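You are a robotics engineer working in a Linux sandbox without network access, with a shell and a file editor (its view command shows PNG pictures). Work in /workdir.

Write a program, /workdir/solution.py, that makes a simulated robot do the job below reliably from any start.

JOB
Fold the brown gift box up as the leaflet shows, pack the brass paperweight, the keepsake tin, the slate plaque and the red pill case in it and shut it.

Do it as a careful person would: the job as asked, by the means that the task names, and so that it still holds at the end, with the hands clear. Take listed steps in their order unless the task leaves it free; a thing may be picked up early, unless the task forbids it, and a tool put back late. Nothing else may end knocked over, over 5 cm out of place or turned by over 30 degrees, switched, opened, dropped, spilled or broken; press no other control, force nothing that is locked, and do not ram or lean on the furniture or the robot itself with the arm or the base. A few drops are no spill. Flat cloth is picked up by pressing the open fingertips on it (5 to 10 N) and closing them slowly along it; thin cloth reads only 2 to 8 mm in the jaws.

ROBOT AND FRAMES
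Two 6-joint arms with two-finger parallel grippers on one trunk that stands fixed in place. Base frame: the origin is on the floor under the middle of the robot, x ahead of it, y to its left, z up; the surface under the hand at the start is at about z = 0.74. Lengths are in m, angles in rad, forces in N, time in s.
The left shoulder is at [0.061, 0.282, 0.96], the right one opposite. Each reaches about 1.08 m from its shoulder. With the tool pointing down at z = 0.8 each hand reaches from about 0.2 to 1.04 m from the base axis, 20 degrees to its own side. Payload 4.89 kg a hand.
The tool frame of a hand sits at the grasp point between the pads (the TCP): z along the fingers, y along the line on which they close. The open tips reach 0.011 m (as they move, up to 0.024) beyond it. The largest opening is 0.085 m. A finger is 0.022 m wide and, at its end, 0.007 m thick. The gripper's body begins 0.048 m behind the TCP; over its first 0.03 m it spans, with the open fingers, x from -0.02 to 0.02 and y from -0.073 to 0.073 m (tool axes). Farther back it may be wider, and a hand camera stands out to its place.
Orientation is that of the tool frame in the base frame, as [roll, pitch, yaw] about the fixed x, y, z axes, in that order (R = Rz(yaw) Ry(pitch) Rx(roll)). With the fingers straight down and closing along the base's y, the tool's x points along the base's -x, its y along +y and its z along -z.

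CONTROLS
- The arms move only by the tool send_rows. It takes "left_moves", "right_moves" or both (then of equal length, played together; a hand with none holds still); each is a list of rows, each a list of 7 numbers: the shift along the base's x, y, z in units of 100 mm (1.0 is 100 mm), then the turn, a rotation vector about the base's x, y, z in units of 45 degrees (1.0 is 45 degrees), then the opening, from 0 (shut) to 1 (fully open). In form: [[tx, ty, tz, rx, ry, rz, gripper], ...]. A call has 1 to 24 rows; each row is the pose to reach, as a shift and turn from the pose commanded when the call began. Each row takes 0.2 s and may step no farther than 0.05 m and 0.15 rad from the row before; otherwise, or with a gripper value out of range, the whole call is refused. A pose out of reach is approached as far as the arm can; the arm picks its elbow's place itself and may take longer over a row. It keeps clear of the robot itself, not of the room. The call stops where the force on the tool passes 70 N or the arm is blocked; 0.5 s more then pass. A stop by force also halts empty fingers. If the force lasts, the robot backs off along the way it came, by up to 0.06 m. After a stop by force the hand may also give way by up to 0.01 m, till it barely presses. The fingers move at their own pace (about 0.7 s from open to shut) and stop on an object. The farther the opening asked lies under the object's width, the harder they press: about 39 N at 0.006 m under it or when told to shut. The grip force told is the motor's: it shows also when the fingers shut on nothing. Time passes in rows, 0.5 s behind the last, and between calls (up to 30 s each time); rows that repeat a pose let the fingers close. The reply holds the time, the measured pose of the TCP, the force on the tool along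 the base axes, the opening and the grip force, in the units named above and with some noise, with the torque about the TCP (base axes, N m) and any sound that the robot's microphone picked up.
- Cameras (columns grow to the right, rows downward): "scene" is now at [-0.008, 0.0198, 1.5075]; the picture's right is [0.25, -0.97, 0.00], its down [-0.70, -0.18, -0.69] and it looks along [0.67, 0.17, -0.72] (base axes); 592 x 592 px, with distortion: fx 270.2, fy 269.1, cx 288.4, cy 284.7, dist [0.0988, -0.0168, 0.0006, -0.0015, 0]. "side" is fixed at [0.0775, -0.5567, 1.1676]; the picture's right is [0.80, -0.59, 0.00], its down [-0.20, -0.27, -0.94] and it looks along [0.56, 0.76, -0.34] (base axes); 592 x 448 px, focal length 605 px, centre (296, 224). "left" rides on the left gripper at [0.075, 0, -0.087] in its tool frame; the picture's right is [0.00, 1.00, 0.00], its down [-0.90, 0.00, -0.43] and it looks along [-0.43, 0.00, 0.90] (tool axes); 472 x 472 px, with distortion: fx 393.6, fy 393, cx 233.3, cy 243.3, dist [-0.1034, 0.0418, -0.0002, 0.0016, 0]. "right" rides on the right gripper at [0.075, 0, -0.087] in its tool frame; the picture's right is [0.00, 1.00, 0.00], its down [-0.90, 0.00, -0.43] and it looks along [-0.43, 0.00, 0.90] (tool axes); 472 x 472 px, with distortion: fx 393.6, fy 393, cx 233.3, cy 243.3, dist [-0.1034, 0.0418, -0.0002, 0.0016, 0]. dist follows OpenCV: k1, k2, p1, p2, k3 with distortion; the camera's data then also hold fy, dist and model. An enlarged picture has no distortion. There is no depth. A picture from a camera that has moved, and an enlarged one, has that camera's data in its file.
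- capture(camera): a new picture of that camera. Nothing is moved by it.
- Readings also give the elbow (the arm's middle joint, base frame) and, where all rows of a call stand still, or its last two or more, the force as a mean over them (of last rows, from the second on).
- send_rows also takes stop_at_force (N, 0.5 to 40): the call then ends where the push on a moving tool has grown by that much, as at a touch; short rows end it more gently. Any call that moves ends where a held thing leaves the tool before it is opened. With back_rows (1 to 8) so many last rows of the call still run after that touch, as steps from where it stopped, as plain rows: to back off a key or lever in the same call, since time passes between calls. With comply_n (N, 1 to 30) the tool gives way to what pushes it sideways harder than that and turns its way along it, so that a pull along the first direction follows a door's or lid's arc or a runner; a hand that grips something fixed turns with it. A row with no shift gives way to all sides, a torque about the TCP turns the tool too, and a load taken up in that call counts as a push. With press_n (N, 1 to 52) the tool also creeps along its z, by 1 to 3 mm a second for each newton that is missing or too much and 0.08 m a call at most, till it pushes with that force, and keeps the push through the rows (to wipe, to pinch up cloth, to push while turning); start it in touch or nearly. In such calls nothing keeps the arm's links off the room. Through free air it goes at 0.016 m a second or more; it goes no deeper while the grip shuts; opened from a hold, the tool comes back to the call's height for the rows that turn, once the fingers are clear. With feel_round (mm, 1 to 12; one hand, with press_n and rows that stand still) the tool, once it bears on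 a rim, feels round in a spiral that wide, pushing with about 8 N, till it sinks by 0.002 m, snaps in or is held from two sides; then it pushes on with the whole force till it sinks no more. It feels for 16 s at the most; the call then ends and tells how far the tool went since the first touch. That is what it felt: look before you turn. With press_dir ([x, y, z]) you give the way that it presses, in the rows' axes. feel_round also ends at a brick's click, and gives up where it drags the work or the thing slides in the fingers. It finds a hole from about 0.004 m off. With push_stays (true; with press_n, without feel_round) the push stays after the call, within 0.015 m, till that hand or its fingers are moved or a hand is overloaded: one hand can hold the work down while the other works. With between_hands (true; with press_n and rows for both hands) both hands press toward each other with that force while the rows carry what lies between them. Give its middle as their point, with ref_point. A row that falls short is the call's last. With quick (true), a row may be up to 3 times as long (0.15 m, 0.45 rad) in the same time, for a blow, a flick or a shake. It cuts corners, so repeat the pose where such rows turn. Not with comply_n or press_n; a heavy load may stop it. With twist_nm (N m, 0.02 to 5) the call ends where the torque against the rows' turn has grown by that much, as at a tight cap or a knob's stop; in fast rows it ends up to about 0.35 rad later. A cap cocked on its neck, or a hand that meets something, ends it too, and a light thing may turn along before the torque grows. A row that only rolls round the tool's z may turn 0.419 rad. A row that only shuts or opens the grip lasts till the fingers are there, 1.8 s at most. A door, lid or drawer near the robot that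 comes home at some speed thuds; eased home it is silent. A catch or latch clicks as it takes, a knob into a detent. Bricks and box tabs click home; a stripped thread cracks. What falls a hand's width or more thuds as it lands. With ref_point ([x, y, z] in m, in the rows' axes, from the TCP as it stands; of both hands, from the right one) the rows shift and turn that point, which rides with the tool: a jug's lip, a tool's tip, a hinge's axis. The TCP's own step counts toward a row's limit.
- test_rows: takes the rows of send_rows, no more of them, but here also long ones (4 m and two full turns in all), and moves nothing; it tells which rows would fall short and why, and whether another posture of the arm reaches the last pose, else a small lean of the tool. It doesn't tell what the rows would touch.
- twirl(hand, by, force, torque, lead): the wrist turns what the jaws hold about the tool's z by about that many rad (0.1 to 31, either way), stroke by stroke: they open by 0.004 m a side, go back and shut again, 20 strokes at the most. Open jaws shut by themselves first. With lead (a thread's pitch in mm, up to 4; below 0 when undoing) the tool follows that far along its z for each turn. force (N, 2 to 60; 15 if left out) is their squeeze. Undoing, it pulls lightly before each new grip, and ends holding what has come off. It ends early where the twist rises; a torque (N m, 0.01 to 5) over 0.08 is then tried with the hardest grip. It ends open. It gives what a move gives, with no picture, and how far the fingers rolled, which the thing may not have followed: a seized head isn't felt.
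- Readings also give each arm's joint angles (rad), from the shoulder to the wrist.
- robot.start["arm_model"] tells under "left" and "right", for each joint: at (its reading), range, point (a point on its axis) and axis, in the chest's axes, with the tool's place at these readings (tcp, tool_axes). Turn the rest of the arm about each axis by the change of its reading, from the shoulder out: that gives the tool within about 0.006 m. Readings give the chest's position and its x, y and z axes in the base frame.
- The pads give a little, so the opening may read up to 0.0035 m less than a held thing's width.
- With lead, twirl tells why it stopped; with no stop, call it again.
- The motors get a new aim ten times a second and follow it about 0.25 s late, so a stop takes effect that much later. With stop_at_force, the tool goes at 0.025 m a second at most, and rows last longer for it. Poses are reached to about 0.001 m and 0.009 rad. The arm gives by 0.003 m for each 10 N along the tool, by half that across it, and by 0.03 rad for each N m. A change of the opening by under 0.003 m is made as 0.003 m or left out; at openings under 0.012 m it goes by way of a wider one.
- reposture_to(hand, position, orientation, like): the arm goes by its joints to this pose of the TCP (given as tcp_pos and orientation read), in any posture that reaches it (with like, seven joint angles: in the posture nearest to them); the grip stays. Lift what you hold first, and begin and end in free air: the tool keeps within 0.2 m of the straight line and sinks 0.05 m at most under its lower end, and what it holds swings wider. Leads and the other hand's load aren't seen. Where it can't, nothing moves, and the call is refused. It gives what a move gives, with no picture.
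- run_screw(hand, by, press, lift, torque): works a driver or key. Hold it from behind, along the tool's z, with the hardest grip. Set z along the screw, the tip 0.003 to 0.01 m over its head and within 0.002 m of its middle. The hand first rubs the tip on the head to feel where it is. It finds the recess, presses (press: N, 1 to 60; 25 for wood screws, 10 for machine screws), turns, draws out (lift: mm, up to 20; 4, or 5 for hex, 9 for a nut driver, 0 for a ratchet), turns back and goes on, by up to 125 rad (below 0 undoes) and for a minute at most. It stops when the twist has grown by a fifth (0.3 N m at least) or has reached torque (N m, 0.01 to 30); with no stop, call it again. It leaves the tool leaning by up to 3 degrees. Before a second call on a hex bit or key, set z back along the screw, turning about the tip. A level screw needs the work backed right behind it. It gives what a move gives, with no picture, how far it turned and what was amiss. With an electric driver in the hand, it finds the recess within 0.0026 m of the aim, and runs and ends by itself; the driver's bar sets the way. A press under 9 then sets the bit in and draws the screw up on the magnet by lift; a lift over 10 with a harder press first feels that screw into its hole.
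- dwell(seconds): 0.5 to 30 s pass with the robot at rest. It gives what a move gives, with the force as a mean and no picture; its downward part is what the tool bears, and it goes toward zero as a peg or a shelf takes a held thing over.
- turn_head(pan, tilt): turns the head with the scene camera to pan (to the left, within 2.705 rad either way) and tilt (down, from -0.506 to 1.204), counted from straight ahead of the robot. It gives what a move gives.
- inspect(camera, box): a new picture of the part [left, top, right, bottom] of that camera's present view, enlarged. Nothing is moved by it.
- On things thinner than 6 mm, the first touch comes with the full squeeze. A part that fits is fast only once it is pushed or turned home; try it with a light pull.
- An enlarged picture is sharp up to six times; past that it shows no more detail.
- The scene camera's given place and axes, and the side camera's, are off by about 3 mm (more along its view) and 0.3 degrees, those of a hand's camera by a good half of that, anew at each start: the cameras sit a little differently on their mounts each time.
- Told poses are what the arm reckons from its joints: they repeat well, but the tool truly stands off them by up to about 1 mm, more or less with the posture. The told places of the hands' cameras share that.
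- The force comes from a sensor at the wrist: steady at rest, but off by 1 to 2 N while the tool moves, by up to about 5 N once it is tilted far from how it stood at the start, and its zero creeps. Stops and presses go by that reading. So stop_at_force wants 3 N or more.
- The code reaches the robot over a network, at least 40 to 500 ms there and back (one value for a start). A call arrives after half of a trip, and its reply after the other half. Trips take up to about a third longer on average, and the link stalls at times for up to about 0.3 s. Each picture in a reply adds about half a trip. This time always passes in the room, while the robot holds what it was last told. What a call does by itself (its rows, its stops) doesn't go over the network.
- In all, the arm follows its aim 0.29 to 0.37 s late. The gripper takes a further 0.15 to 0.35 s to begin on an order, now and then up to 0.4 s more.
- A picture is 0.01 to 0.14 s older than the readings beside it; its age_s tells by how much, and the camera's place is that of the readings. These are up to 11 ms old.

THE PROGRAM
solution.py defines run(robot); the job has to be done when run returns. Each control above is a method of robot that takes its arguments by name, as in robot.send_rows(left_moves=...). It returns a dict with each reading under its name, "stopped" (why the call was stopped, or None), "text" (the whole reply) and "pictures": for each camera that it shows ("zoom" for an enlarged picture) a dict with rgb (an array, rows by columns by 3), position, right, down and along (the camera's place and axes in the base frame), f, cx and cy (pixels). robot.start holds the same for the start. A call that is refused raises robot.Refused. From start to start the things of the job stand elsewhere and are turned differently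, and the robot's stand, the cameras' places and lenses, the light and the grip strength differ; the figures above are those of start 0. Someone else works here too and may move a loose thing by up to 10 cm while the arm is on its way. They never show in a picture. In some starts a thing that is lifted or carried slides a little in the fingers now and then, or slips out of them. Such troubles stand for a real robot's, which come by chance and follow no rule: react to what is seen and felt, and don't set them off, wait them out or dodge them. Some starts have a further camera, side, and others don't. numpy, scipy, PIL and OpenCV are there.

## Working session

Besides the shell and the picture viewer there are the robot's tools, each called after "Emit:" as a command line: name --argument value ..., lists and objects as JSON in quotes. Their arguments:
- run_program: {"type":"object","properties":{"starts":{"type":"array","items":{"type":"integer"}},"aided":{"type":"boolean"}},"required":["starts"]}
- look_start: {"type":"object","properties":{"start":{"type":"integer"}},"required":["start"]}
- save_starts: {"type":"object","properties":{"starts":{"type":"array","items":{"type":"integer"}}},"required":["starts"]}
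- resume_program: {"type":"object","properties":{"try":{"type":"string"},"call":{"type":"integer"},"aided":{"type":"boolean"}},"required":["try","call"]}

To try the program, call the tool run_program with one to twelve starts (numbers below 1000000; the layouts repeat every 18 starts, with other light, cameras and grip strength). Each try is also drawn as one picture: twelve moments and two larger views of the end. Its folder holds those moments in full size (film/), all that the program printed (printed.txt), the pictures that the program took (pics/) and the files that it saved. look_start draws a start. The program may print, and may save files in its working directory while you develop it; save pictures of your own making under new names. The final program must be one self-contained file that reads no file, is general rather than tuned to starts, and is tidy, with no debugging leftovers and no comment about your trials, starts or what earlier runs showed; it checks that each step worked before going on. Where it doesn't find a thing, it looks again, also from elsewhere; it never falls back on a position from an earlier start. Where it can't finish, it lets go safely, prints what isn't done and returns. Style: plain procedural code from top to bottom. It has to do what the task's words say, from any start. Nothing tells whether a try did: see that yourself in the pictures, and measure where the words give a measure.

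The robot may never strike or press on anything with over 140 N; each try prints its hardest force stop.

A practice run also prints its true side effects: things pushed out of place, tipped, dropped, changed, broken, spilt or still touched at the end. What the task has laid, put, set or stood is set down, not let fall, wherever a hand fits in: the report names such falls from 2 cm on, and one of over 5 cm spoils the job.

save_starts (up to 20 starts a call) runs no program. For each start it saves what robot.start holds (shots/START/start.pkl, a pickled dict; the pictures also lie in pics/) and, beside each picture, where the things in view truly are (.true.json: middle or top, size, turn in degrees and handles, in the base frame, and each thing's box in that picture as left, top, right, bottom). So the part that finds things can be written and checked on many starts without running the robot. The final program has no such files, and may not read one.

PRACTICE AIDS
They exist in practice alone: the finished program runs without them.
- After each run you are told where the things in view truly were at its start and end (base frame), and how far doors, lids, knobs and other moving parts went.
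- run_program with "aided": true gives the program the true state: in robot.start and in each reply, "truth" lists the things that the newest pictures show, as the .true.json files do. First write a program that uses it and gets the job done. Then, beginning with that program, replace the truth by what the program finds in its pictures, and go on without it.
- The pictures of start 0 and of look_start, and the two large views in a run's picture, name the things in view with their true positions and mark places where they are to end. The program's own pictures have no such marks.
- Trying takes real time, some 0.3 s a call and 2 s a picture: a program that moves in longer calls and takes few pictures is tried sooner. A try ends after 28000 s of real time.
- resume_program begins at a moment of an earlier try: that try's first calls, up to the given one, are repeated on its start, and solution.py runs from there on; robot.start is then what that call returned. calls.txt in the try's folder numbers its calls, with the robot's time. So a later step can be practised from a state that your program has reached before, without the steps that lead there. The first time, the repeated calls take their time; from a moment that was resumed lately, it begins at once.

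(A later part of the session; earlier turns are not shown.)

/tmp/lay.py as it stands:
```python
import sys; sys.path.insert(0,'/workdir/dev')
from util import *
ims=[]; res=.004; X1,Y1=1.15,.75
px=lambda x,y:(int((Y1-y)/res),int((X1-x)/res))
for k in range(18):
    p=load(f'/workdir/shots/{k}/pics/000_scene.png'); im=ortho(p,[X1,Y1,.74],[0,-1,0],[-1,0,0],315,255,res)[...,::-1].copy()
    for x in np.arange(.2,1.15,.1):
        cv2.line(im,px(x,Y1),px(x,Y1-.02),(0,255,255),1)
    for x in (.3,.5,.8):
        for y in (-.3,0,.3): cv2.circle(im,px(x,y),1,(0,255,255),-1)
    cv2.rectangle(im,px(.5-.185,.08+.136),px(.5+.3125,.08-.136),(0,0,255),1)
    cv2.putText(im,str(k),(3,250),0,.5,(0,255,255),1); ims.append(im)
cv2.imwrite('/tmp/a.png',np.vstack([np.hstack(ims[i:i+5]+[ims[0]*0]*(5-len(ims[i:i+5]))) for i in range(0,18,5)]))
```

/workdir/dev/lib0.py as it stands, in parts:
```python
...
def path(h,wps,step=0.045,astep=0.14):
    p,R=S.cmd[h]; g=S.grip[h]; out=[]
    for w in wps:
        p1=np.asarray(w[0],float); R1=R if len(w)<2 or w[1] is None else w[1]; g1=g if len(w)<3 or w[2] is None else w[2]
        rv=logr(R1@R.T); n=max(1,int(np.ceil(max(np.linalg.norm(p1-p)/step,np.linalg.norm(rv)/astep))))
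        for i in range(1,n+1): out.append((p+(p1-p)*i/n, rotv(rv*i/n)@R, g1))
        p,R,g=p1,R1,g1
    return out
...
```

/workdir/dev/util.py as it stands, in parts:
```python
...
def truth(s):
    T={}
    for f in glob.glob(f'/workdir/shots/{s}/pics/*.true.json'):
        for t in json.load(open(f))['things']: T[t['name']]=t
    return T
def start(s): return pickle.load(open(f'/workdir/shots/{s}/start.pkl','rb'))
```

```bash
cd /workdir; cat dev/sim.py; cat dev/off.py dev/arm.py dev/util.py dev/lay.py dev/zooms.py
```

```text
"""Rough offline model (own design aid): blank + two floating grippers, API subset of the robot."""
import numpy as np, mujoco, cv2, arm
from scipy.spatial.transform import Rotation as Rot
LONG={'F':'front wall','B':'back wall','RS':'right side','LS':'left side','T':'wall top','I':'inner wall','rf':'right front ear','lf':'left front ear','rb':'right back ear','lb':'left back ear','L':'lid','FL':'lid flap','rw':'right lid wing','lw':'left lid wing'}
def rect(a,b,c,d): return [(a,c),(b,c),(b,d),(a,d)]
def mir(P,a,b): return [(a*x,b*y) for x,y in P]
ear=[(88.8,74),(134.5,74),(134.5,112.5),(125,132.5),(88.8,132.5)]
wing=[(82.5,135),(100,146),(114,162),(123.8,181.5),(123.8,247),(82.5,263)]
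POLY={None:[rect(-86,86,-68,76),rect(-86,86,-76,-72.3),rect(-29,29,-72.3,-68),rect(65.5,86,-72.3,-68),rect(-86,-65.5,-72.3,-68)],
 'RS':[rect(87,136.3,-73.5,73.5)],'LS':[rect(-136.3,-87,-73.5,73.5)],'rb':[ear],'rf':[mir(ear,1,-1)],'lb':[mir(ear,-1,1)],'lf':[mir(ear,-1,-1)],
 'F':[rect(-87.2,87.2,-128,-77)],'T':[rect(-83,83,-134.7,-128.3)],'I':[[(-82.5,-135.3),(82.5,-135.3),(80.3,-182.3),(-80.3,-182.3)],rect(30.5,64,-185.4,-182.3),rect(-64,-30.5,-185.4,-182.3)],
 'B':[rect(-86,86,77,128)],'L':[rect(-82,82,128.3,270)],'FL':[[(-76.5,270.6),(76.5,270.6),(76.5,295),(65,312.5),(-65,312.5),(-76.5,295)]],'rw':[wing],'lw':[mir(wing,-1,1)]}
HINGE={'RS':(None,(86.5,0),(1,0),148),'LS':(None,(-86.5,0),(-1,0),148),'F':(None,(0,-76.5),(0,-1),173),'B':(None,(0,76.5),(0,1),172),
 'rf':('RS',(112,-73.5),(0,-1),46),'rb':('RS',(112,73.5),(0,1),46),'lf':('LS',(-112,-73.5),(0,-1),46),'lb':('LS',(-112,73.5),(0,1),46),
 'T':('F',(0,-128),(0,-1),166),'I':('T',(0,-135),(0,-1),165),'L':('B',(0,128),(0,1),164),'FL':('L',(0,270.3),(0,1),153),'rw':('L',(82,201),(1,0),128),'lw':('L',(-82,201),(-1,0),128)}
def fm(a): return ' '.join('%.6g'%x for x in np.ravel(a))
def build(c,yaw,items,mu):
    meshes=[]
    def mesh(V,extra=''):
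        n='m%d'%len(meshes); meshes.append('<mesh name="%s" vertex="%s"/>'%(n,fm(np.array(V)*1e-3))); return '<geom type="mesh" mesh="%s" %s/>'%(n,extra)
    def box(lo,hi,extra=''):
        lo=np.array(lo)*1e-3; hi=np.array(hi)*1e-3; return '<geom type="box" pos="%s" size="%s" %s/>'%(fm((lo+hi)/2),fm(abs(hi-lo)/2),extra)
    def panel(n):
        s=''
        for P in POLY[n]:
            a=np.array(P,float)
            if len(P)==4 and len(set(a[:,0]))==2: s+=box([*a.min(0),0],[*a.max(0),3],'class="card"')
            else: s+=mesh([(x,y,z) for x,y in P for z in (0,3)],'class="card"')
        for k,(par,p,e,L) in HINGE.items():
            if par==n: s+='<body name="%s"><joint name="%s" pos="%s" axis="%s" armature="%g" damping="%g" frictionloss="%g"/>%s</body>'%(k,k,fm(np.array([*p,1.5])*1e-3),fm([e[1],-e[0],0]),2e-4*L/148,0.01*L/148,0.02*L/148,panel(k))
        return s
    def hand(h):
        s='<body name="%s"><joint type="free" name="%s"/><inertial pos="0 0 0" mass="2" diaginertia=".02 .02 .02"/>'%(h,h)
        G='class="hand"'
        s+=mesh([(x,y,z) for x,y,z in [(a*18,b*22,-63) for a in(-1,1) for b in(-1,1)]+[(a*30,b*38,-85) for a in(-1,1) for b in(-1,1)]+[(a*33,b*33,-140) for a in(-1,1) for b in(-1,1)]],G)
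        s+='<geom type="cylinder" pos="0 0 -.22" size=".042 .08" %s/>'%G+box([30,-15,-120],[60,15,-100],G)+'<geom type="box" pos=".08 0 -.099" euler="0 -25 0" size=".022 .022 .013" %s/>'%G
        for k,sg in (('a',1),('b',-1)):
            f=lambda V:[(x,sg*y,z-138.2) for x,y,z in V]
            sx=lambda V:[(a*x,y,z) for x,y,z in V for a in(-1,1)]
            s+='<body><joint name="%s%s" pos="%s" axis="%d 0 0" armature=".005" damping=".3"/>'%(h,k,fm(np.array([0,sg*13.2,60.9-138.2])*1e-3),sg)
            s+=mesh(f(sx([(19.5,8,64),(19.5,17,56),(19.5,46,109.5),(19.5,55,108),(19.5,55,101)])),G+' density="500"')
            s+='<body><joint name="%s%s2" pos="%s" axis="%d 0 0" armature=".002" damping=".02"/>'%(h,k,fm(np.array([0,sg*50.2,104.9-138.2])*1e-3),sg)
            s+=box(*f([(-11,42.7,111.9),(11,49.7,149.4)]),G+' density="500"')
            s+=mesh(f(sx([(7,49.7,146.5),(7,55,146.5),(13.5,45,103),(13.5,45,110),(13.5,73,102),(13.5,72,94)])),G+' density="500"')
            s+=mesh(f(sx([(10,62,98),(10,73,98),(10,66,50),(10,56,50)])),G+' density="100"')
            s+='</body></body>'
        return s+'</body>'
    w='<geom type="plane" size="2 2 .1" pos="0 0 .74" friction=".4" contype="1" conaffinity="7"/>'
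    w+='<body name="box" pos="%s" euler="0 0 %g"><freejoint/>%s</body>'%(fm([*c,.74]),np.degrees(yaw),panel(None))
    w+=hand('left')+hand('right')
    for n,(p,sz,ms) in items.items():
        w+='<body name="%s" pos="%s"><freejoint/><geom type="%s" size="%s" mass="%g" friction=".4" contype="2" conaffinity="7"/></body>'%(n,fm(p),'box' if len(sz)==3 else 'cylinder',fm(sz),ms)
    eq=''.join('<joint joint1="%s%s2" joint2="%s%s" polycoef="0 -1 0 0 0" solref=".004 1" solimp=".99 .999 .001"/>'%(h,k,h,k) for h in('left','right') for k in 'ab')
    eq+=''.join('<joint joint1="%sa" joint2="%sb" solref=".004 1" solimp=".99 .999 .001"/>'%(h,h) for h in('left','right'))
    act=''.join('<position joint="%sa" kp="60" forcerange="-4.4 4.4"/>'%h for h in('left','right'))
    return '''<mujoco><option timestep=".001" integrator="implicitfast" cone="elliptic" impratio="10"/>
<default><geom solref=".004 1" solimp=".97 .995 .0005"/><default class="card"><geom density="170" friction=".4" contype="2" conaffinity="7"/></default>
<default class="hand"><geom friction="%g" contype="4" conaffinity="3"/></default></default><asset>%s</asset><worldbody>%s</worldbody><equality>%s</equality><actuator>%s</actuator></mujoco>'''%(mu,''.join(meshes),w,eq,act)
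def gq(g): return np.arctan2(37,44)-np.arcsin((37-42.7*(1-g))/57.5)
class Refused(Exception): pass
class Robot:
    Refused=Refused
    def __init__(s,c=(.53,.1),yaw=-np.pi/2,items={},mu=.6,stiff=1,keep=.6,pre=None,latch=False):
        s.m=m=mujoco.MjModel.from_xml_string(build(c,yaw,items,mu)); s.d=d=mujoco.MjData(m); s.items=items; s.keep=keep
        s.N=list(HINGE); s.j=np.array([m.joint(n).id for n in s.N]); s.qa=m.jnt_qposadr[s.j]; s.len=np.array([HINGE[n][3] for n in s.N])/148*stiff
        s.mx=np.zeros(14); s.creep=np.zeros(14); s.cmd={}; s.g={}; s.t=0; s.F={}; s.hit=set(); s.film=[]; s.fmax=0
        if latch: pre={**dict(F=150,T=150,I=150,RS=149,LS=149,rf=150,lf=150,rb=141,lb=141),**(pre or {})}; s.len*=[12 if n in('F','T','I','RS','LS') else 1 for n in s.N]
        for i,n in enumerate(s.N):
            if pre and n in pre: s.mx[i]=np.radians(pre[n]); s.creep[i]=1; d.qpos[s.qa[i]]=keep*s.mx[i]
        for h,p in (('left',[.56,.29,.98]),('right',[.63,-.2,1.07])):
            a=m.joint(h).qposadr[0]; d.qpos[a:a+3]=p; d.qpos[a+3:a+7]=[0,0,1,0]; s.cmd[h]=(np.array(p),Rot.from_quat([0,1,0,0])); s.g[h]=1; s.F[h]=np.zeros(3)
        s.aim={h:(s.cmd[h][0].copy(),s.cmd[h][1]) for h in s.cmd}; s.gnow=dict(s.g)
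        s.hb={h:m.body(h).id for h in s.cmd}; s.ha={h:m.joint(h).qposadr[0] for h in s.cmd}; s.hv={h:m.joint(h).dofadr[0] for h in s.cmd}
        for h in s.cmd: m.dof_damping[s.hv[h]:s.hv[h]+3]=100; m.dof_damping[s.hv[h]+3:s.hv[h]+6]=1.2
        mujoco.mj_forward(m,d); s.adv(.3); s.start=s.reply()
    def crease(s,dt):
        q=s.d.qpos[s.qa]; s.mx=np.maximum(s.mx,q); y=np.radians(14)
        s.creep+=(1-s.creep)*(1-np.exp(-dt/3.5))*((q>.9*s.mx)&(s.mx>y))
        q0=s.keep*np.maximum(0,s.mx-y*(1-s.creep)); tau=np.interp(s.mx,np.radians([14,40,92,125]),[.28,.28,.2,.15])
        s.m.qpos_spring[s.qa]=q0; s.m.jnt_stiffness[s.j]=s.len*tau/np.maximum(y,s.mx-s.keep*np.maximum(0,s.mx-y))
    def adv(s,T,goal=None,stop=None):
        m,d=s.m,s.d; n=int(round(T/.005)); goal=goal or s.aim; tr={}
        for h in s.cmd:
            p0,R0=s.aim[h]; p1,R1=goal[h]; t=np.arange(1,n+1)[:,None]/n
            tr[h]=(p0+(p1-p0)*t,(Rot.from_rotvec((R1*R0.inv()).as_rotvec()*t)*R0).as_quat()[:,[3,0,1,2]])
        e=np.zeros(3); w=np.zeros(3)
        for i in range(n):
            for k,h in enumerate(s.cmd):
                a=s.ha[h]; F=(tr[h][0][i]-d.qpos[a:a+3])*[2600,2600,3000]; mujoco.mju_subQuat(e,tr[h][1][i],d.qpos[a+3:a+7]); mujoco.mju_rotVecQuat(w,e,d.qpos[a+3:a+7])
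                s.F[h]=-F+100*d.qvel[s.hv[h]:s.hv[h]+3]; d.xfrc_applied[s.hb[h],:3]=F+[0,0,9.81*m.body_subtreemass[s.hb[h]]]; d.xfrc_applied[s.hb[h],3:]=w*33
                s.gnow[h]+=np.clip(s.g[h]-s.gnow[h],-.007,.007); d.ctrl[k]=gq(s.gnow[h])
            if i%4==0: s.crease(.02)
            mujoco.mj_step(m,d,5); s.t+=.005
            if i%8==0:
                f=max(np.linalg.norm(s.F[h]) for h in s.cmd); s.fmax=max(s.fmax,f)
                if f>70 or (stop and any(np.linalg.norm(s.F[h]-stop[1][h])>stop[0] for h in stop[1])):
                    s.aim={h:(tr[h][0][i],Rot.from_quat(tr[h][1][i][[1,2,3,0]])) for h in s.cmd}; return 'limit' if f>70 else 'as much as was asked'
        s.aim=dict(goal)
    def reply(s,stopped=None):
        d=s.d; r={'stopped':stopped,'text':'','clock':s.t,'pictures':{}}
        for h in s.cmd:
            r[h+'_tcp_pos']=d.xpos[s.hb[h]].copy(); r[h+'_orientation']=Rot.from_matrix(d.xmat[s.hb[h]].reshape(3,3)).as_euler('xyz'); r[h+'_ft_force']=np.round(s.F[h],1)
            q=d.joint(h+'a').qpos[0]; r[h+'_opening']=2e-3*(57.5*np.sin(np.arctan2(37,44)-q)+5.7); r[h+'_finger_force']=0
        R=d.body('box').xmat.reshape(3,3)
        T=[dict(name='brown gift box',centre=list(d.body('box').xpos+R[:,2]*.0015),yaw=np.degrees(np.arctan2(R[1,0],R[0,0])),tilt=round(np.degrees(np.arccos(min(1,R[2,2])))))]
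        T+=[dict(name='brown gift box '+LONG[n],now=np.degrees(d.qpos[s.qa[i]]),pivot=list(d.xanchor[s.j[i]])) for i,n in enumerate(s.N)]
        T+=[dict(name=n,centre=list(d.body(n).xpos),yaw=0) for n in s.items]
        r['truth']=T; return r
    def send_rows(s,left_moves=None,right_moves=None,stop_at_force=None,**kw):
        rows={h:v for h,v in (('left',left_moves),('right',right_moves)) if v}; st=None; f0={h:s.F[h].copy() for h in rows}
        for i in range(len(next(iter(rows.values())))):
            goal=dict(s.aim); T=.2
            for h,v in rows.items():
                r=np.array(v[i]); goal[h]=(s.cmd[h][0]+r[:3]*.1,Rot.from_rotvec(r[3:6]*np.pi/4)*s.cmd[h][1]); dist=np.linalg.norm(goal[h][0]-s.aim[h][0])
                assert dist<.0501 and (goal[h][1]*s.aim[h][1].inv()).magnitude()<.42
                if dist<1e-6: T=max(T,abs(r[6]-s.gnow[h])*.72)
                s.g[h]=r[6]
                if stop_at_force: T=max(T,dist/.025)
            st=s.adv(T,goal,stop_at_force and (stop_at_force,f0)); s.clear()
            if st: break
        if st=='limit': s.aim={h:(s.d.xpos[s.hb[h]].copy(),s.aim[h][1]) for h in s.cmd}
        s.cmd=dict(s.aim); s.adv(.3); s.crease(.6); return s.reply(st)
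    def clear(s):
        m=s.m; G={h:[g for g in range(m.ngeom) if m.body_rootid[m.geom_bodyid[g]]==s.hb[h]] for h in s.hb}
        d=min(mujoco.mj_geomDistance(m,s.d,a,b,.06,None) or 1 for a in G['left'] for b in G['right'])*1e3; s.near=min(getattr(s,'near',60),d)
        if not hasattr(s,'arms'): s.arms={h:arm.Arm(h) for h in s.hb}; s.w={}
        for h,a in s.arms.items():
            e=a.ik(s.aim[h][0],s.aim[h][1].as_matrix())
            if e>1: s.w['REACH_'+h[0]]=max(s.w.get('REACH_'+h[0],0),e)
            if a.q[2]<.45: s.w['ELBOW_'+h[0]]=min(s.w.get('ELBOW_'+h[0],99),np.degrees(a.q[2]))
            if abs(a.q[5])>2.9: s.w['J6_'+h[0]]=np.degrees(a.q[5])
            if abs(np.sin(a.q[4]))<.3: s.w['SING_'+h[0]]=np.degrees(a.q[4])
            sp=a.spheres(); low=(sp[:,2]-sp[:,3]-.74).min()*1e3
            if low<90: s.w['LOW_'+h[0]]=min(s.w.get('LOW_'+h[0],999),low)
        g=arm.gap(*s.arms.values())
        if g<60: s.w['ARM']=min(s.w.get('ARM',99),g)
    def dwell(s,seconds): s.crease(seconds); s.adv(.2); return s.reply()
    def capture(s,camera): r=s.reply(); r['pictures']={camera:None}; return r
    def contacts(s):
        out={}; f=np.zeros(6)
        for i,c in enumerate(s.d.contact):
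            n=[s.m.body(s.m.geom_bodyid[g]).name or 'f.'+s.m.body(s.m.body_rootid[s.m.geom_bodyid[g]]).name[0]+str(g-s.m.body_geomadr[s.m.geom_bodyid[g]] if s.m.body_geomnum[s.m.geom_bodyid[g]]>1 else 'L') for g in c.geom]
            if 'world' in n and not any(x.startswith(('f.','left','right')) for x in n): continue
            mujoco.mj_contactForce(s.m,s.d,i,f); k='-'.join(sorted(n)); out[k]=out.get(k,0)+f[0]
        n=getattr(s,'near',60); s.near=60; w=getattr(s,'w',{}); s.w={}
        return ' '.join('%s:%.0f'%kv for kv in out.items() if kv[1]>.5)+(' NEAR %.0f'%n if n<35 else '')+''.join(' %s %.0f'%kv for kv in w.items())
    def draw(s,label='',view=(-60,25),at=(0,0,40),scale=1.1,size=(330,260)):
        """z-buffered orthographic sketch; view = azimuth, elevation in the box frame"""
        m,d=s.m,s.d; from scipy.spatial import ConvexHull
        R=d.body('box').xmat.reshape(3,3); B=Rot.from_euler('z',np.arctan2(R[1,0],R[0,0])); az,el=np.radians(view)
        n=B.apply([np.cos(az)*np.cos(el),np.sin(az)*np.cos(el),np.sin(el)]); rt=B.apply([-np.sin(az),np.cos(az),0]); up=np.cross(n,rt); o=d.body('box').xpos+B.apply(at)*1e-3
        img=np.full((size[1],size[0],3),235,np.uint8); Z=np.full(img.shape[:2],-1e9); Y,X=np.mgrid[:size[1],:size[0]]
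        for g in range(1,m.ngeom):
            if m.geom_type[g]==7: i=m.geom_dataid[g]; V=m.mesh_vert[m.mesh_vertadr[i]:m.mesh_vertadr[i]+m.mesh_vertnum[i]]
            elif m.geom_type[g]==6: V=np.array([(a,b,c) for a in(-1,1) for b in(-1,1) for c in(-1,1)])*m.geom_size[g]
            else: V=np.array([(np.cos(a)*m.geom_size[g][0],np.sin(a)*m.geom_size[g][0],c*m.geom_size[g][1]) for a in np.arange(12)*np.pi/6 for c in(-1,1)])
            V=(V@d.geom_xmat[g].reshape(3,3).T+d.geom_xpos[g]-o)*1e3*scale; Q=np.c_[V@rt+size[0]/2,size[1]/2-V@up,V@n]; H=ConvexHull(Q)
            root=m.body(m.body_rootid[m.geom_bodyid[g]]).name; col=np.array({'box':(110,170+(m.geom_bodyid[g]%3)*20,230),'left':(200,130,110),'right':(120,170,120)}.get(root,(80,80,220)))
            for t,e in zip(H.simplices,H.equations):
                if e[2]<.02: continue
                M=np.zeros(Z.shape,np.uint8); cv2.fillConvexPoly(M,np.round(Q[t,:2]*16).astype(np.int32),1,8,4); k=np.nonzero(M)
                z=np.clip(-(e[0]*k[1]+e[1]*k[0]+e[3])/e[2],Q[t,2].min(),Q[t,2].max()); ok=z>Z[k]; k=(k[0][ok],k[1][ok]); Z[k]=z[ok]; img[k]=col*(.45+.5*abs(e[:3]@[.3,-.6,.74]))
        cv2.putText(img,label,(3,12),0,.42,(0,0,0),1); s.film.append(img); return img
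    def sheet(s,path='/tmp/a.png',cols=4):
        f=s.film+[s.film[0]*0]*(-len(s.film)%cols); cv2.imwrite(path,np.vstack([np.hstack(f[i:i+cols]) for i in range(0,len(f),cols)]))
import sys; sys.path.insert(0,'/workdir/dev')
import sim
for f in ('core','dbg','ops'): exec(open('/workdir/dev/%s.py'%f).read())
OFFLINE=True
def new(**k):
    r=sim.Robot(**k); begin(r); truepose(); return r
"""offline arm kinematics + capsules (m)"""
import numpy as np,pickle
from scipy.spatial.transform import Rotation as Rot
M=pickle.load(open('/workdir/shots/2/start.pkl','rb'))['arm_model']; J=[0,1,3,4,5,6]
def rot(a,t):
    K=np.array([[0,-a[2],a[1]],[a[2],0,-a[0]],[-a[1],a[0],0]]); return np.eye(3)+np.sin(t)*K+(1-np.cos(t))*K@K
class Arm:
    def __init__(s,h):
        m=M[h]; s.at=np.array(m['at'])[J]; s.P=np.array(m['point'])[J]+[0,0,.96]; s.A=np.array(m['axis'])[J]; s.A/=np.linalg.norm(s.A,axis=1)[:,None]
        s.tcp=np.array(m['tcp'])+[0,0,.96]; s.R=np.array(m['tool_axes']).T; s.rng=np.array(m['range'])[J]; s.q=s.at.copy()
    def fk(s,q):
        R=np.eye(3); t=np.zeros(3); P=[]; A=[]
        for p,a,d in zip(s.P,s.A,q-s.at):
            P.append(R@p+t); A.append(R@a); r=rot(a,d); t=t+R@(p-r@p); R=R@r
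        return R@s.tcp+t,R@s.R,np.array(P),np.array(A)
    def ik(s,p,R):
        q=s.q.copy()
        for i in range(40):
            t,r,P,A=s.fk(q); e=np.r_[p-t,.3*Rot.from_matrix(R@r.T).as_rotvec()]
            if np.linalg.norm(e)<2e-4: break
            Jm=np.c_[np.cross(A,t-P),.3*A].T; q=np.clip(q+np.clip(np.linalg.solve(Jm.T@Jm+1e-5*np.eye(6),Jm.T@e),-.3,.3),*s.rng.T)
        s.q=q; return np.linalg.norm(e)*1e3
    def spheres(s):
        t,R,P,A=s.fk(s.q); z=R[:,2]; w=t-.242*z; d=(P[4]-P[3])/.127; e=(w-P[4])/.1; L=lambda a,b,r,n: np.c_[np.linspace(a,b,n),np.full(n,r)]
        return np.vstack([L(P[2],P[3],.047,10),L(P[3],P[3]+d*.06,.042,2),L(P[4]-e*.03,w,.042,5),L(w-z*.03,t-z*.11,.042,6)])
def gap(a,b):
    A=a.spheres(); B=b.spheres(); D=np.linalg.norm(A[:,None,:3]-B[None,:,:3],axis=2)-A[:,3:]-B[:,3]; return D.min()*1e3
import numpy as np, cv2, json, pickle, glob
from PIL import Image
def project(pic,P):
    P=np.asarray(P,float); d=P-np.asarray(pic['position'])
    z=d@np.asarray(pic['along']); x=d@np.asarray(pic['right'])/z; y=d@np.asarray(pic['down'])/z
    if 'dist' in pic and pic['dist'] is not None:
        k1,k2,p1,p2,k3=pic['dist']; r2=x*x+y*y; g=1+k1*r2+k2*r2*r2+k3*r2**3
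        x,y=x*g+2*p1*x*y+p2*(r2+2*x*x), y*g+p1*(r2+2*y*y)+2*p2*x*y
        bad=r2>2.6
        x=np.where(bad,1e3,x)
    u=pic['f']*x+pic['cx']; v=pic.get('fy',pic['f'])*y+pic['cy']
    u=np.where(z>0.01,u,-1e4)
    return np.stack([u,v],-1)
def load(path):
    p=json.load(open(path[:-4]+'.json')); p['rgb']=np.array(Image.open(path).convert('RGB')); return p
def ortho(pic,o,eu,ev,nu,nv,res):
    a,b=np.meshgrid(np.arange(nu)*res,np.arange(nv)*res)
    P=np.asarray(o)+a[...,None]*np.asarray(eu)+b[...,None]*np.asarray(ev)
    uv=project(pic,P).astype(np.float32)
    return cv2.remap(pic['rgb'],uv[...,0],uv[...,1],cv2.INTER_LINEAR)
def truth(s):
    T={}
    for f in glob.glob(f'/workdir/shots/{s}/pics/*.true.json'):
        for t in json.load(open(f))['things']: T[t['name']]=t
    return T
def start(s): return pickle.load(open(f'/workdir/shots/{s}/start.pkl','rb'))
import sys; sys.path.insert(0,'/workdir/dev'); import util,numpy as np,cv2
ims=[]
for s in map(int,sys.argv[1:]):
    p=util.start(s)['pictures']['scene']; res=.003
    im=util.ortho(p,(1.1,.8,.74),(0,-1,0),(-1,0,0),470,330,res)[...,::-1].copy()
    px=lambda x,y:(int((.8-y)/res),int((1.1-x)/res))
    for x in (.3,.5,.7,.9):
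        for y in (-.4,-.2,0,.2,.4,.6): cv2.drawMarker(im,px(x,y),(0,0,255) if (x,y)!=(.5,0) else (0,255,255),0,5)
    cv2.circle(im,px(.545,.06),int(.265/res),(0,255,0),1); cv2.putText(im,str(s),(5,20),0,.7,(0,255,255),2); ims.append(im)
cv2.imwrite('/tmp/a.png',np.vstack([np.hstack(ims[i:i+3]) for i in range(0,len(ims),3)]))
import cv2,numpy as np,glob,sys
fs=sorted(glob.glob('/workdir/runs/%s*/pics/*zoom.png'%sys.argv[1]),key=lambda f:int(f.split('/')[-1].split('_')[0]))
n=int(sys.argv[2]) if len(sys.argv)>2 else 4; fs=fs[-n:]
w=500 if n<=4 else 400
ims=[cv2.resize(cv2.imread(f),(w,int(w*.757)),interpolation=cv2.INTER_AREA) for f in fs]; c=2 if n<=4 else 3
ims+=[ims[0]*0]*(-len(ims)%c)
cv2.imwrite('/tmp/a.png',np.vstack([np.hstack(ims[i:i+c]) for i in range(0,len(ims),c)]))
```

```bash
cd /workdir; for r in 021 022 023 024 025 026; do echo == $r; cat runs/${r}_start2/log.txt; done | cut -c1-200
```

```text
== 021
#9 first|RS=37|534,85 y-95 t0|L-6,-5,28 R14,-1,5 
#10 rest|RS=13|534,85 y-95 t0|L-6,-5,28 R0,0,0 
#13 over|RS=146 rf=-28 rb=-28|535,85 y-95 t0|L-6,-4,28 R5,-1,8 
#14 side|RS=86 rf=-12 rb=-12|535,85 y-95 t0|L-6,-5,29 R0,0,-0 
#21 first|RS=86 LS=38 rf=-12 rb=-12|534,83 y-95 t0|L-12,-1,4 R8,-1,25 
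#22 rest|RS=86 LS=14 rf=-12 rb=-12|534,83 y-95 t0|L0,0,0 R8,-1,26 
#25 over|RS=86 LS=147 rf=-12 lf=-28 rb=-12 lb=-28|534,83 y-95 t0|L-5,-2,8 R7,-1,25 
#26 side|RS=86 LS=86 rf=-12 lf=-13 rb=-12 lb=-13|534,83 y-95 t0|L-0,-0,-0 R7,-1,26 
#32 over|RS=86 LS=82 rf=-12 lf=-13 rb=-12 lb=144|534,83 y-95 t0|L0,1,0 R4,-1,26 
#33 ear|RS=86 LS=81 rf=-12 rb=-12 lb=85|534,84 y-95 t0|L1,-1,0 R4,-1,25 
#36 over|RS=86 LS=80 rf=-12 lf=144 rb=-12 lb=85|534,84 y-94 t0|L-0,0,0 R3,-1,25 
#37 ear|RS=86 LS=80 rf=-12 lf=85 rb=-12 lb=85|534,84 y-94 t0|L-1,0,-1 R3,-0,25 
#41 held|RS=86 LS=80 lf=85 rb=-12 lb=85|533,84 y-94 t0|L0,-2,27 R-0,-0,-2 
#44 over|RS=81 LS=80 rf=-12 lf=85 rb=146 lb=85|534,84 y-94 t0|L0,-2,27 R-0,0,0 
#45 ear|RS=81 LS=80 lf=85 rb=86 lb=85|534,84 y-94 t0|L0,-2,27 R-0,-0,-1 
#48 over|RS=79 LS=80 rf=145 lf=85 rb=86 lb=85|534,84 y-94 t0|L0,-2,27 R-0,-0,0 
#49 ear|RS=79 LS=80 rf=85 lf=85 rb=86 lb=85|534,84 y-94 t0|L-0,-2,27 R-0,0,-1 
#54 first|T=14 I=27|538,84 y-94 t0|L-2,5,24 R6,-19,11 
#55 rest|I=8|538,84 y-94 t0|L-2,4,25 R-0,-0,0 
#56 up|F=9 T=14 I=64|539,84 y-94 t0|L-1,6,24 R-0,-3,1 
#58 over|F=3 T=10 I=133 RS=79 LS=80 rf=85 lf=85 rb=86 lb=84|539,84 y-94 t0|L-1,6,25 R0,-3,2 
#59 curl|I=74|539,83 y-94 t0|L-1,6,25 R0,0,-0 
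#63 grip|I=74 RS=79 LS=80 rf=85 lf=85|538,83 y-94 t0|L-1,3,26 R-0,5,0 
#64 lifted|F=75 I=35 RS=79 LS=80 rf=86 lf=86|537,83 y-94 t0|L0,-0,27 R-1,-1,-8 
#67 rest|F=35 I=69 RS=79 LS=80 rf=85 lf=85|536,84 y-94 t0|L-0,-1,27 R-0,-1,-0 
#70 at|F=35 I=69 RS=79 LS=80 rf=85 lf=85|536,83 y-94 t0|L-1,-1,27 R0,1,0 
#71 up|F=46 I=69 RS=79 LS=80 rf=85 lf=85|536,83 y-94 t0|L-1,-1,26 R1,-1,0 
#72 up|F=73 I=69 RS=79 LS=80 rf=85 lf=86|536,83 y-94 t0|L-1,-0,27 R1,-3,-3 
#73 up|F=90 I=69 RS=79 LS=80 rf=90 lf=90|536,83 y-94 t0|L-0,1,27 R-0,-6,-4 
#74 up|F=88 T=-6 I=76 RS=79 LS=80 rf=89 lf=89|536,83 y-94 t0|L-1,0,26 R2,-6,-0 
#75 roll -35|F=85 T=-5 I=88 RS=79 LS=80 rf=88 lf=88|536,83 y-94 t0|L-1,0,26 R0,-6,4 
#76 roll -40|F=84 T=-2 I=97 RS=79 LS=80 rf=88 lf=88|536,83 y-94 t0|L-1,0,26 R1,-5,8 
#77 roll -49|F=84 I=101 RS=80 LS=80 rf=89 lf=88|536,83 y-94 t0|L-1,-0,26 R3,5,15 
#78 roll -58|F=84 T=3 I=103 RS=82 LS=81 rf=88 lf=88|536,83 y-94 t0|L-1,-1,27 R0,15,14 
#79 roll -66|F=84 T=4 I=106 RS=83 LS=83 rf=88 lf=88|533,84 y-95 t0|L-1,-6,29 R-2,17,12 
#80 pinch|F=84 T=4 I=109 RS=84 LS=84 rf=88 lf=88|532,83 y-95 t0|L-0,-8,29 R-2,21,9 
#81 down|F=86 T=4 I=120 RS=86 LS=86 rf=89 lf=89|531,83 y-95 t0|L1,-10,30 R-3,20,4 
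  !! 82 stopped in row 4 (left hand): the force on the tool passed its limit at 104 N (the readings are from after the stop); th 
#82 abort|F=46 T=3 I=89 RS=86 LS=86 rf=85 lf=85 rb=85 lb=84|532,84 y-94 t0|L0,-1,2 R1,-0,1 
== 022
#70 at|F=35 I=69 RS=79 LS=80 rf=85 lf=85|536,83 y-94 t0|L-0,-1,27 R1,0,0 
#71 up|F=47 I=69 RS=79 LS=80 rf=85 lf=85|536,83 y-94 t0|L-1,-1,27 R1,-1,-0 
#72 up|F=73 I=69 RS=79 LS=80 rf=86 lf=86|536,83 y-94 t0|L-1,-1,27 R1,-3,-2 
#73 up|F=90 I=69 RS=79 LS=80 rf=90 lf=90|537,83 y-94 t0|L-0,2,27 R1,-6,-4 
  !! 74 stopped in row 1 (right hand): the held thing left the tool; the commanded pose is now the measured one 
#74 up|F=90 I=74 RS=79 LS=80 rf=90 lf=90|537,83 y-93 t0|L-2,-2,6 R1,-2,0 
#75 roll -43|F=84 T=3 I=91 RS=79 LS=80 rf=88 lf=88|544,83 y-93 t0|L-1,-1,2 R0,-1,1 
#76 roll -46|F=90 T=6 I=108 RS=82 LS=81 rf=90 lf=90|544,83 y-93 t0|L-1,-1,2 R1,-0,6 
#77 roll -52|F=90 T=11 I=110 RS=82 LS=82 rf=90 lf=90|544,83 y-93 t0|L-1,-2,2 R4,7,20 
#78 roll -59|F=90 T=17 I=113 RS=83 LS=83 rf=90 lf=90|544,83 y-93 t0|L-1,-2,2 R6,12,32 
#79 roll -66|F=89 T=32 I=114 RS=85 LS=85 rf=90 lf=90|542,83 y-94 t0|L0,-2,2 R4,15,35 
#80 pinch|F=90 T=48 I=116 RS=87 LS=87 rf=90 lf=90|540,82 y-94 t0|L1,-3,3 R0,11,22 
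16.0
#83 down|F=90 T=59 I=120 RS=88 LS=88 rf=90 lf=90|538,82 y-95 t0|L-0,-2,2 R2,-1,22 
#84 open|F=90 T=46 I=117 RS=88 LS=88 rf=90 lf=90|537,82 y-95 t0|L-0,-3,2 R-0,2,0 
== 023
clock: 199.7
left_tcp_pos: [0.5669, 0.1218, 0.7689]
left_orientation: [3.128, 0.44, 1.486]
left_ft_force: [-1.6, 0.3, 1.6]
left_mean force: [-1.77, 0.23, 1.55]
left_torque: [-0.05, -0.16, 0.1]
left_opening: 0.0
left_finger_force: 10.1
left_joint angles: [0.117, 0.565, 0.0, 2.028, 2.623, 1.133, -1.529]
left_elbow: [0.285, 0.386, 1.3188]
right_tcp_pos: [0.4625, 0.0648, 0.7832]
right_orientation: [-3.136, 0.007, -1.644]
right_ft_force: [-1.6, -2.0, 21.8]
right_mean force: [-1.63, -1.98, 21.26]
right_torque: [-0.05, 0.2, -0.15]
right_opening: 0.0094
right_finger_force: 19.7
right_joint angles: [0.663, 0.611, 0.0, 1.772, 2.391, 1.569, -0.836]
right_elbow: [0.2481, -0.265, 1.3081]
right joints allow a turn about the tool's z of: [3.84, -2.094]
chest position: [-0.0004, 0.0001, 0.9601]
chest axes: [[1.0, 0.0, 0.0004], [0.0, 1.0, 0.0001], [-0.0004, -0.0001, 1.0]]
head pan, tilt: [-0.051, 0.789]
#84 loose|F=90 T=53 I=120 RS=88 LS=88|535,82 y-95 t0|L-0,-3,2 R-0,2,1 
14.0 0.9
#85 above|F=90 T=50 I=121 RS=88 LS=88|534,83 y-94 t0|L-0,-1,-0 R0,-0,-0 
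#86 press 54|F=90 T=50 I=122 RS=88 LS=88|534,83 y-94 t0|L-0,-2,-0 R0,-1,0 
#87 press 51|F=90 T=50 I=122 RS=88 LS=88|534,83 y-94 t0|L0,-1,0 R0,-0,0 
#88 press 48|F=90 T=50 I=122 RS=88 LS=88|534,83 y-94 t0|L-0,-1,0 R0,-0,0 
#89 press 45|F=90 T=50 I=122 RS=88 LS=88|534,83 y-94 t0|L0,-1,-0 R0,-0,0 
#90 press 42|F=90 T=50 I=122 RS=88 LS=88|534,83 y-94 t0|L0,-0,1 R0,-0,0 
#91 press 39|F=90 T=50 I=121 RS=88 LS=88|534,84 y-94 t0|L-0,-0,0 R0,-1,0 
#92 press 36|F=90 T=50 I=121 RS=88 LS=88|534,84 y-94 t0|L-0,1,6 R0,-1,0 
clock: 212.0
left_tcp_pos: [0.4737, 0.1365, 0.8166]
left_orientation: [3.129, 0.387, 1.491]
left_ft_force: [1.0, 0.1, 6.0]
left_torque: [-0.07, -0.12, 0.09]
left_opening: 0.0
left_finger_force: 15.7
left_joint angles: [0.134, 0.302, 0.0, 2.264, 2.602, 1.185, -1.506]
left_elbow: [0.1841, 0.396, 1.3658]
right_tcp_pos: [0.4611, 0.0632, 0.7789]
right_orientation: [-3.138, -0.002, -1.644]
right_ft_force: [-1.4, 0.0, 0.1]
right_torque: [0.0, 0.03, 0.06]
right_opening: 0.0144
right_finger_force: 3.4
right_joint angles: [0.665, 0.616, 0.0, 1.773, 2.389, 1.574, -0.834]
right_elbow: [0.2489, -0.2631, 1.3069]
left joints allow a turn about the tool's z of: [1.396, -4.538]
chest position: [-0.0001, 0.0002, 0.9601]
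chest axes: [[1.0, 0.0, 0.0001], [0.0, 1.0, 0.0], [-0.0001, 0.0, 1.0]]
head pan, tilt: [-0.051, 0.789]
#95 off|F=90 T=50 I=121 RS=88 LS=88|534,84 y-94 t0|L-0,-1,-1 R0,-0,0 
#96 open|F=85 T=37 I=98 RS=88 LS=88|525,84 y-95 t0|L-0,-1,-1 R1,-0,0 
== 024
#84 loose|F=90 T=53 I=120 RS=88 LS=88|535,82 y-95 t0|L-0,-3,2 R-0,2,1 
14.0 0.9
#85 above|F=90 T=50 I=122 RS=88 LS=88|534,83 y-94 t0|L-0,-1,-0 R0,-0,0 
#86 press 54|F=90 T=50 I=121 RS=88 LS=88|534,83 y-94 t0|L0,-1,6 R0,-0,0 
#87 press 51|F=90 T=53 I=120 RS=88 LS=88|534,83 y-94 t0|L0,-1,12 R0,-1,0 
#88 press 48|F=90 T=58 I=114 RS=88 LS=88|534,83 y-94 t0|L0,-1,16 R0,-1,0 
#89 press 45|F=90 T=65 I=108 RS=88 LS=88|533,87 y-92 t0|L-1,-0,12 R0,-2,0 
#90 press 42|F=90 T=70 I=105 RS=88 LS=88|533,87 y-92 t0|L-3,-1,19 R1,-1,1 
#91 press 39|F=90 T=70 I=105 RS=88 LS=88|533,87 y-92 t0|L-3,-2,26 R0,-1,0 
#92 press 36|F=90 T=70 I=104 RS=88 LS=88|533,86 y-92 t0|L-3,-3,34 R0,-1,0 
#95 off|F=90 T=63 I=111 RS=88 LS=88|534,86 y-93 t0|L0,-1,-0 R0,0,1 
#96 open|F=85 T=46 I=91 RS=88 LS=88|524,85 y-94 t0|L0,-1,-1 R0,0,0 
== 025
#92 shut|F=90 T=71 I=109 RS=88 LS=88|534,87 y-91 t0|L-3,0,26 R1,-3,0 
10.5 20.1
#93 wait|F=90 T=72 I=109 RS=88 LS=88|534,87 y-91 t0|L-3,0,25 R1,-3,0 
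#94 press|F=90 T=74 I=107 RS=88 LS=88|534,87 y-91 t0|L-3,-2,34 R1,-2,-0 
#95 press|F=90 T=81 I=99 RS=89 LS=89|534,87 y-91 t0|L-3,-1,38 R1,-2,-0 heard: click, click 
#96 press|F=90 T=86 I=95 RS=89 LS=89|534,87 y-91 t0|L-2,-2,46 R1,-1,0 
#97 press|F=90 T=91 I=90 RS=89 LS=89|534,87 y-92 t0|L-2,-1,52 R1,-2,0 
#98 off|F=90 T=92 I=89 RS=89 LS=89|537,83 y-94 t0|L-0,-1,0 R0,0,0 
#99 open|F=89 T=90 I=89 RS=89 LS=89|536,83 y-94 t0|L-0,-1,-0 R0,-0,0 
== 026
#106 grip|RS=90 rb=85|536,83 y-94 t0|L-0,-3,26 R3,2,0 
#107 up|RS=90 rb=89 lb=89|603,78 y-94 t83|L0,-3,26 R-0,-2,3 
#111 rest|B=28 RS=90 LS=89 rb=85 lb=84|545,82 y-94 t28|L-0,-3,26 R-0,0,0 
  !! 116 None right hand out of reach, approached as far as the arm can: row 12 (row 12: joint 3 at its end (1 is at the shoulder); short by 0.039 m and 0.14 rad)
#116 abort||545,82 y-94 t28|L-2,1,23 R0,-0,0 
```

View /workdir/start0/pics/000_scene.png

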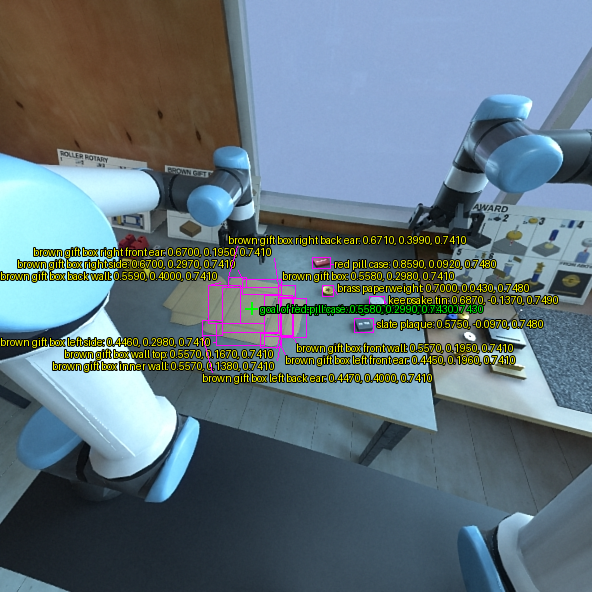

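```bash
cd /workdir; python3 dev/lay.py 0 1 2 3 4 5 6 7 8; cp /tmp/a.png /tmp/l0.png; python3 dev/lay.py 9 10 11 12 13 14 15 16 17; cp /tmp/a.png /tmp/l1.png; python3 - <<'E'
import sys; sys.path.insert(0,'dev'); import util,numpy as np
for s in range(18):
    T=util.truth(s); b=T['brown gift box']
    print(s,'box',np.round(np.array(b['centre'][:2])*1e3),b['yaw'],' '.join('%s(%d,%d,%d)'%(n.split()[-1][:5],T[n]['centre'][0]*1e3,T[n]['centre'][1]*1e3,T[n].get('yaw',0)) for n in ('brass paperweight','keepsake tin','slate plaque','red pill case') if n in T),[k for k in T if 'gift box' not in k and k not in ('brass paperweight','keepsake tin','slate plaque','red pill case')][:3], list(util.start(s)['pictures']))
E
```

```text
0 box [558. 298.] 0.0 paper(700,43,-29) tin(687,-137,-60) plaqu(575,-97,113) case(859,92,-58) [] ['scene', 'right', 'left', 'side']
1 box [608. 148.] 113.0 paper(668,-203,177) tin(557,-144,-170) plaqu(873,-203,-42) case(813,-5,-47) ['gold star', 'blue column', 'silver collar'] ['scene', 'right', 'left', 'side']
2 box [534.  83.] -95.0 paper(603,-203,76) tin(497,-188,-98) plaqu(695,-197,-159) case(770,-308,-66) ['blue column', 'gold star'] ['scene', 'right', 'left', 'side']
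3 box [671. 169.] 116.0 paper(793,-126,146) tin(837,-3,65) plaqu(697,-46,5) case(668,-135,134) ['blue column', 'wide foot ring', 'gold star'] ['scene', 'right', 'left', 'side']
4 box [645. 179.] 1.0 paper(843,-82,97) tin(502,2,-24) plaqu(726,-110,-36) case(700,-221,68) ['blue column', 'gold star'] ['scene', 'right', 'left', 'side']
5 box [594. 166.] 110.0 paper(632,-57,108) tin(715,-48,-144) plaqu(542,-70,-64) case(723,-151,-179) ['blue column'] ['scene', 'right', 'left', 'side']
6 box [656. 187.] 12.0 paper(608,-90,-16) tin(499,-91,-38) plaqu(564,-179,74) case(736,-256,-38) ['blue column', 'gold star'] ['scene', 'right', 'left', 'side']
7 box [525. 140.] 96.0 paper(770,-162,-132) tin(471,-173,-65) plaqu(552,-158,-92) case(676,-92,101) ['blue column'] ['scene', 'right', 'left', 'side']
8 box [667. 101.] 102.0 paper(746,-282,-160) tin(709,-199,-119) plaqu(841,-53,3) case(517,-178,-81) [] ['scene', 'right', 'left', 'side']
9 box [552. 216.] 7.0 paper(733,-3,-144) tin(593,-99,108) plaqu(594,-221,30) case(759,-108,26) [] ['scene', 'right', 'left', 'side']
10 box [588. 115.] 41.0 paper(538,-118,59) tin(670,-291,58) plaqu(656,-206,-173) case(481,-285,-95) ['blue column', 'wide foot ring', 'gold star'] ['scene', 'right', 'left', 'side']
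11 box [597. 229.] 0.0 paper(488,-27,24) tin(834,-32,36) plaqu(748,23,46) case(743,-161,-147) ['blue column', 'box leaflet', 'gold star'] ['scene', 'right', 'left', 'side']
12 box [530. 162.] 91.0 paper(534,-17,153) tin(710,-155,45) plaqu(819,12,62) case(603,-27,-87) ['blue column', 'wide foot ring', 'silver collar'] ['scene', 'right', 'left', 'side']
13 box [673. 218.] 54.0 paper(749,-178,12) tin(716,-19,-2) plaqu(637,-86,-125) case(531,49,-154) ['blue column', 'wide foot ring'] ['scene', 'right', 'left', 'side']
14 box [596. 161.] 163.0 paper(700,-66,115) tin(786,-135,34) plaqu(790,-53,-102) case(625,-280,-117) [] ['scene', 'right', 'left', 'side']
15 box [757. 189.] 89.0 paper(671,-42,-58) tin(632,-212,30) plaqu(850,-46,81) case(733,-113,5) ['blue column', 'gold star', 'silver collar'] ['scene', 'right', 'left', 'side']
16 box [503. 222.] 9.0 paper(704,-61,73) tin(472,-29,177) plaqu(734,10,77) case(615,-31,-141) ['blue column', 'box leaflet', 'wide foot ring'] ['scene', 'right', 'left', 'side']
17 box [542. 176.] -112.0 paper(613,-31,-14) tin(603,-154,35) plaqu(725,-58,-93) case(852,-202,106) ['blue column', 'gold star'] ['scene', 'right', 'left', 'side']
```

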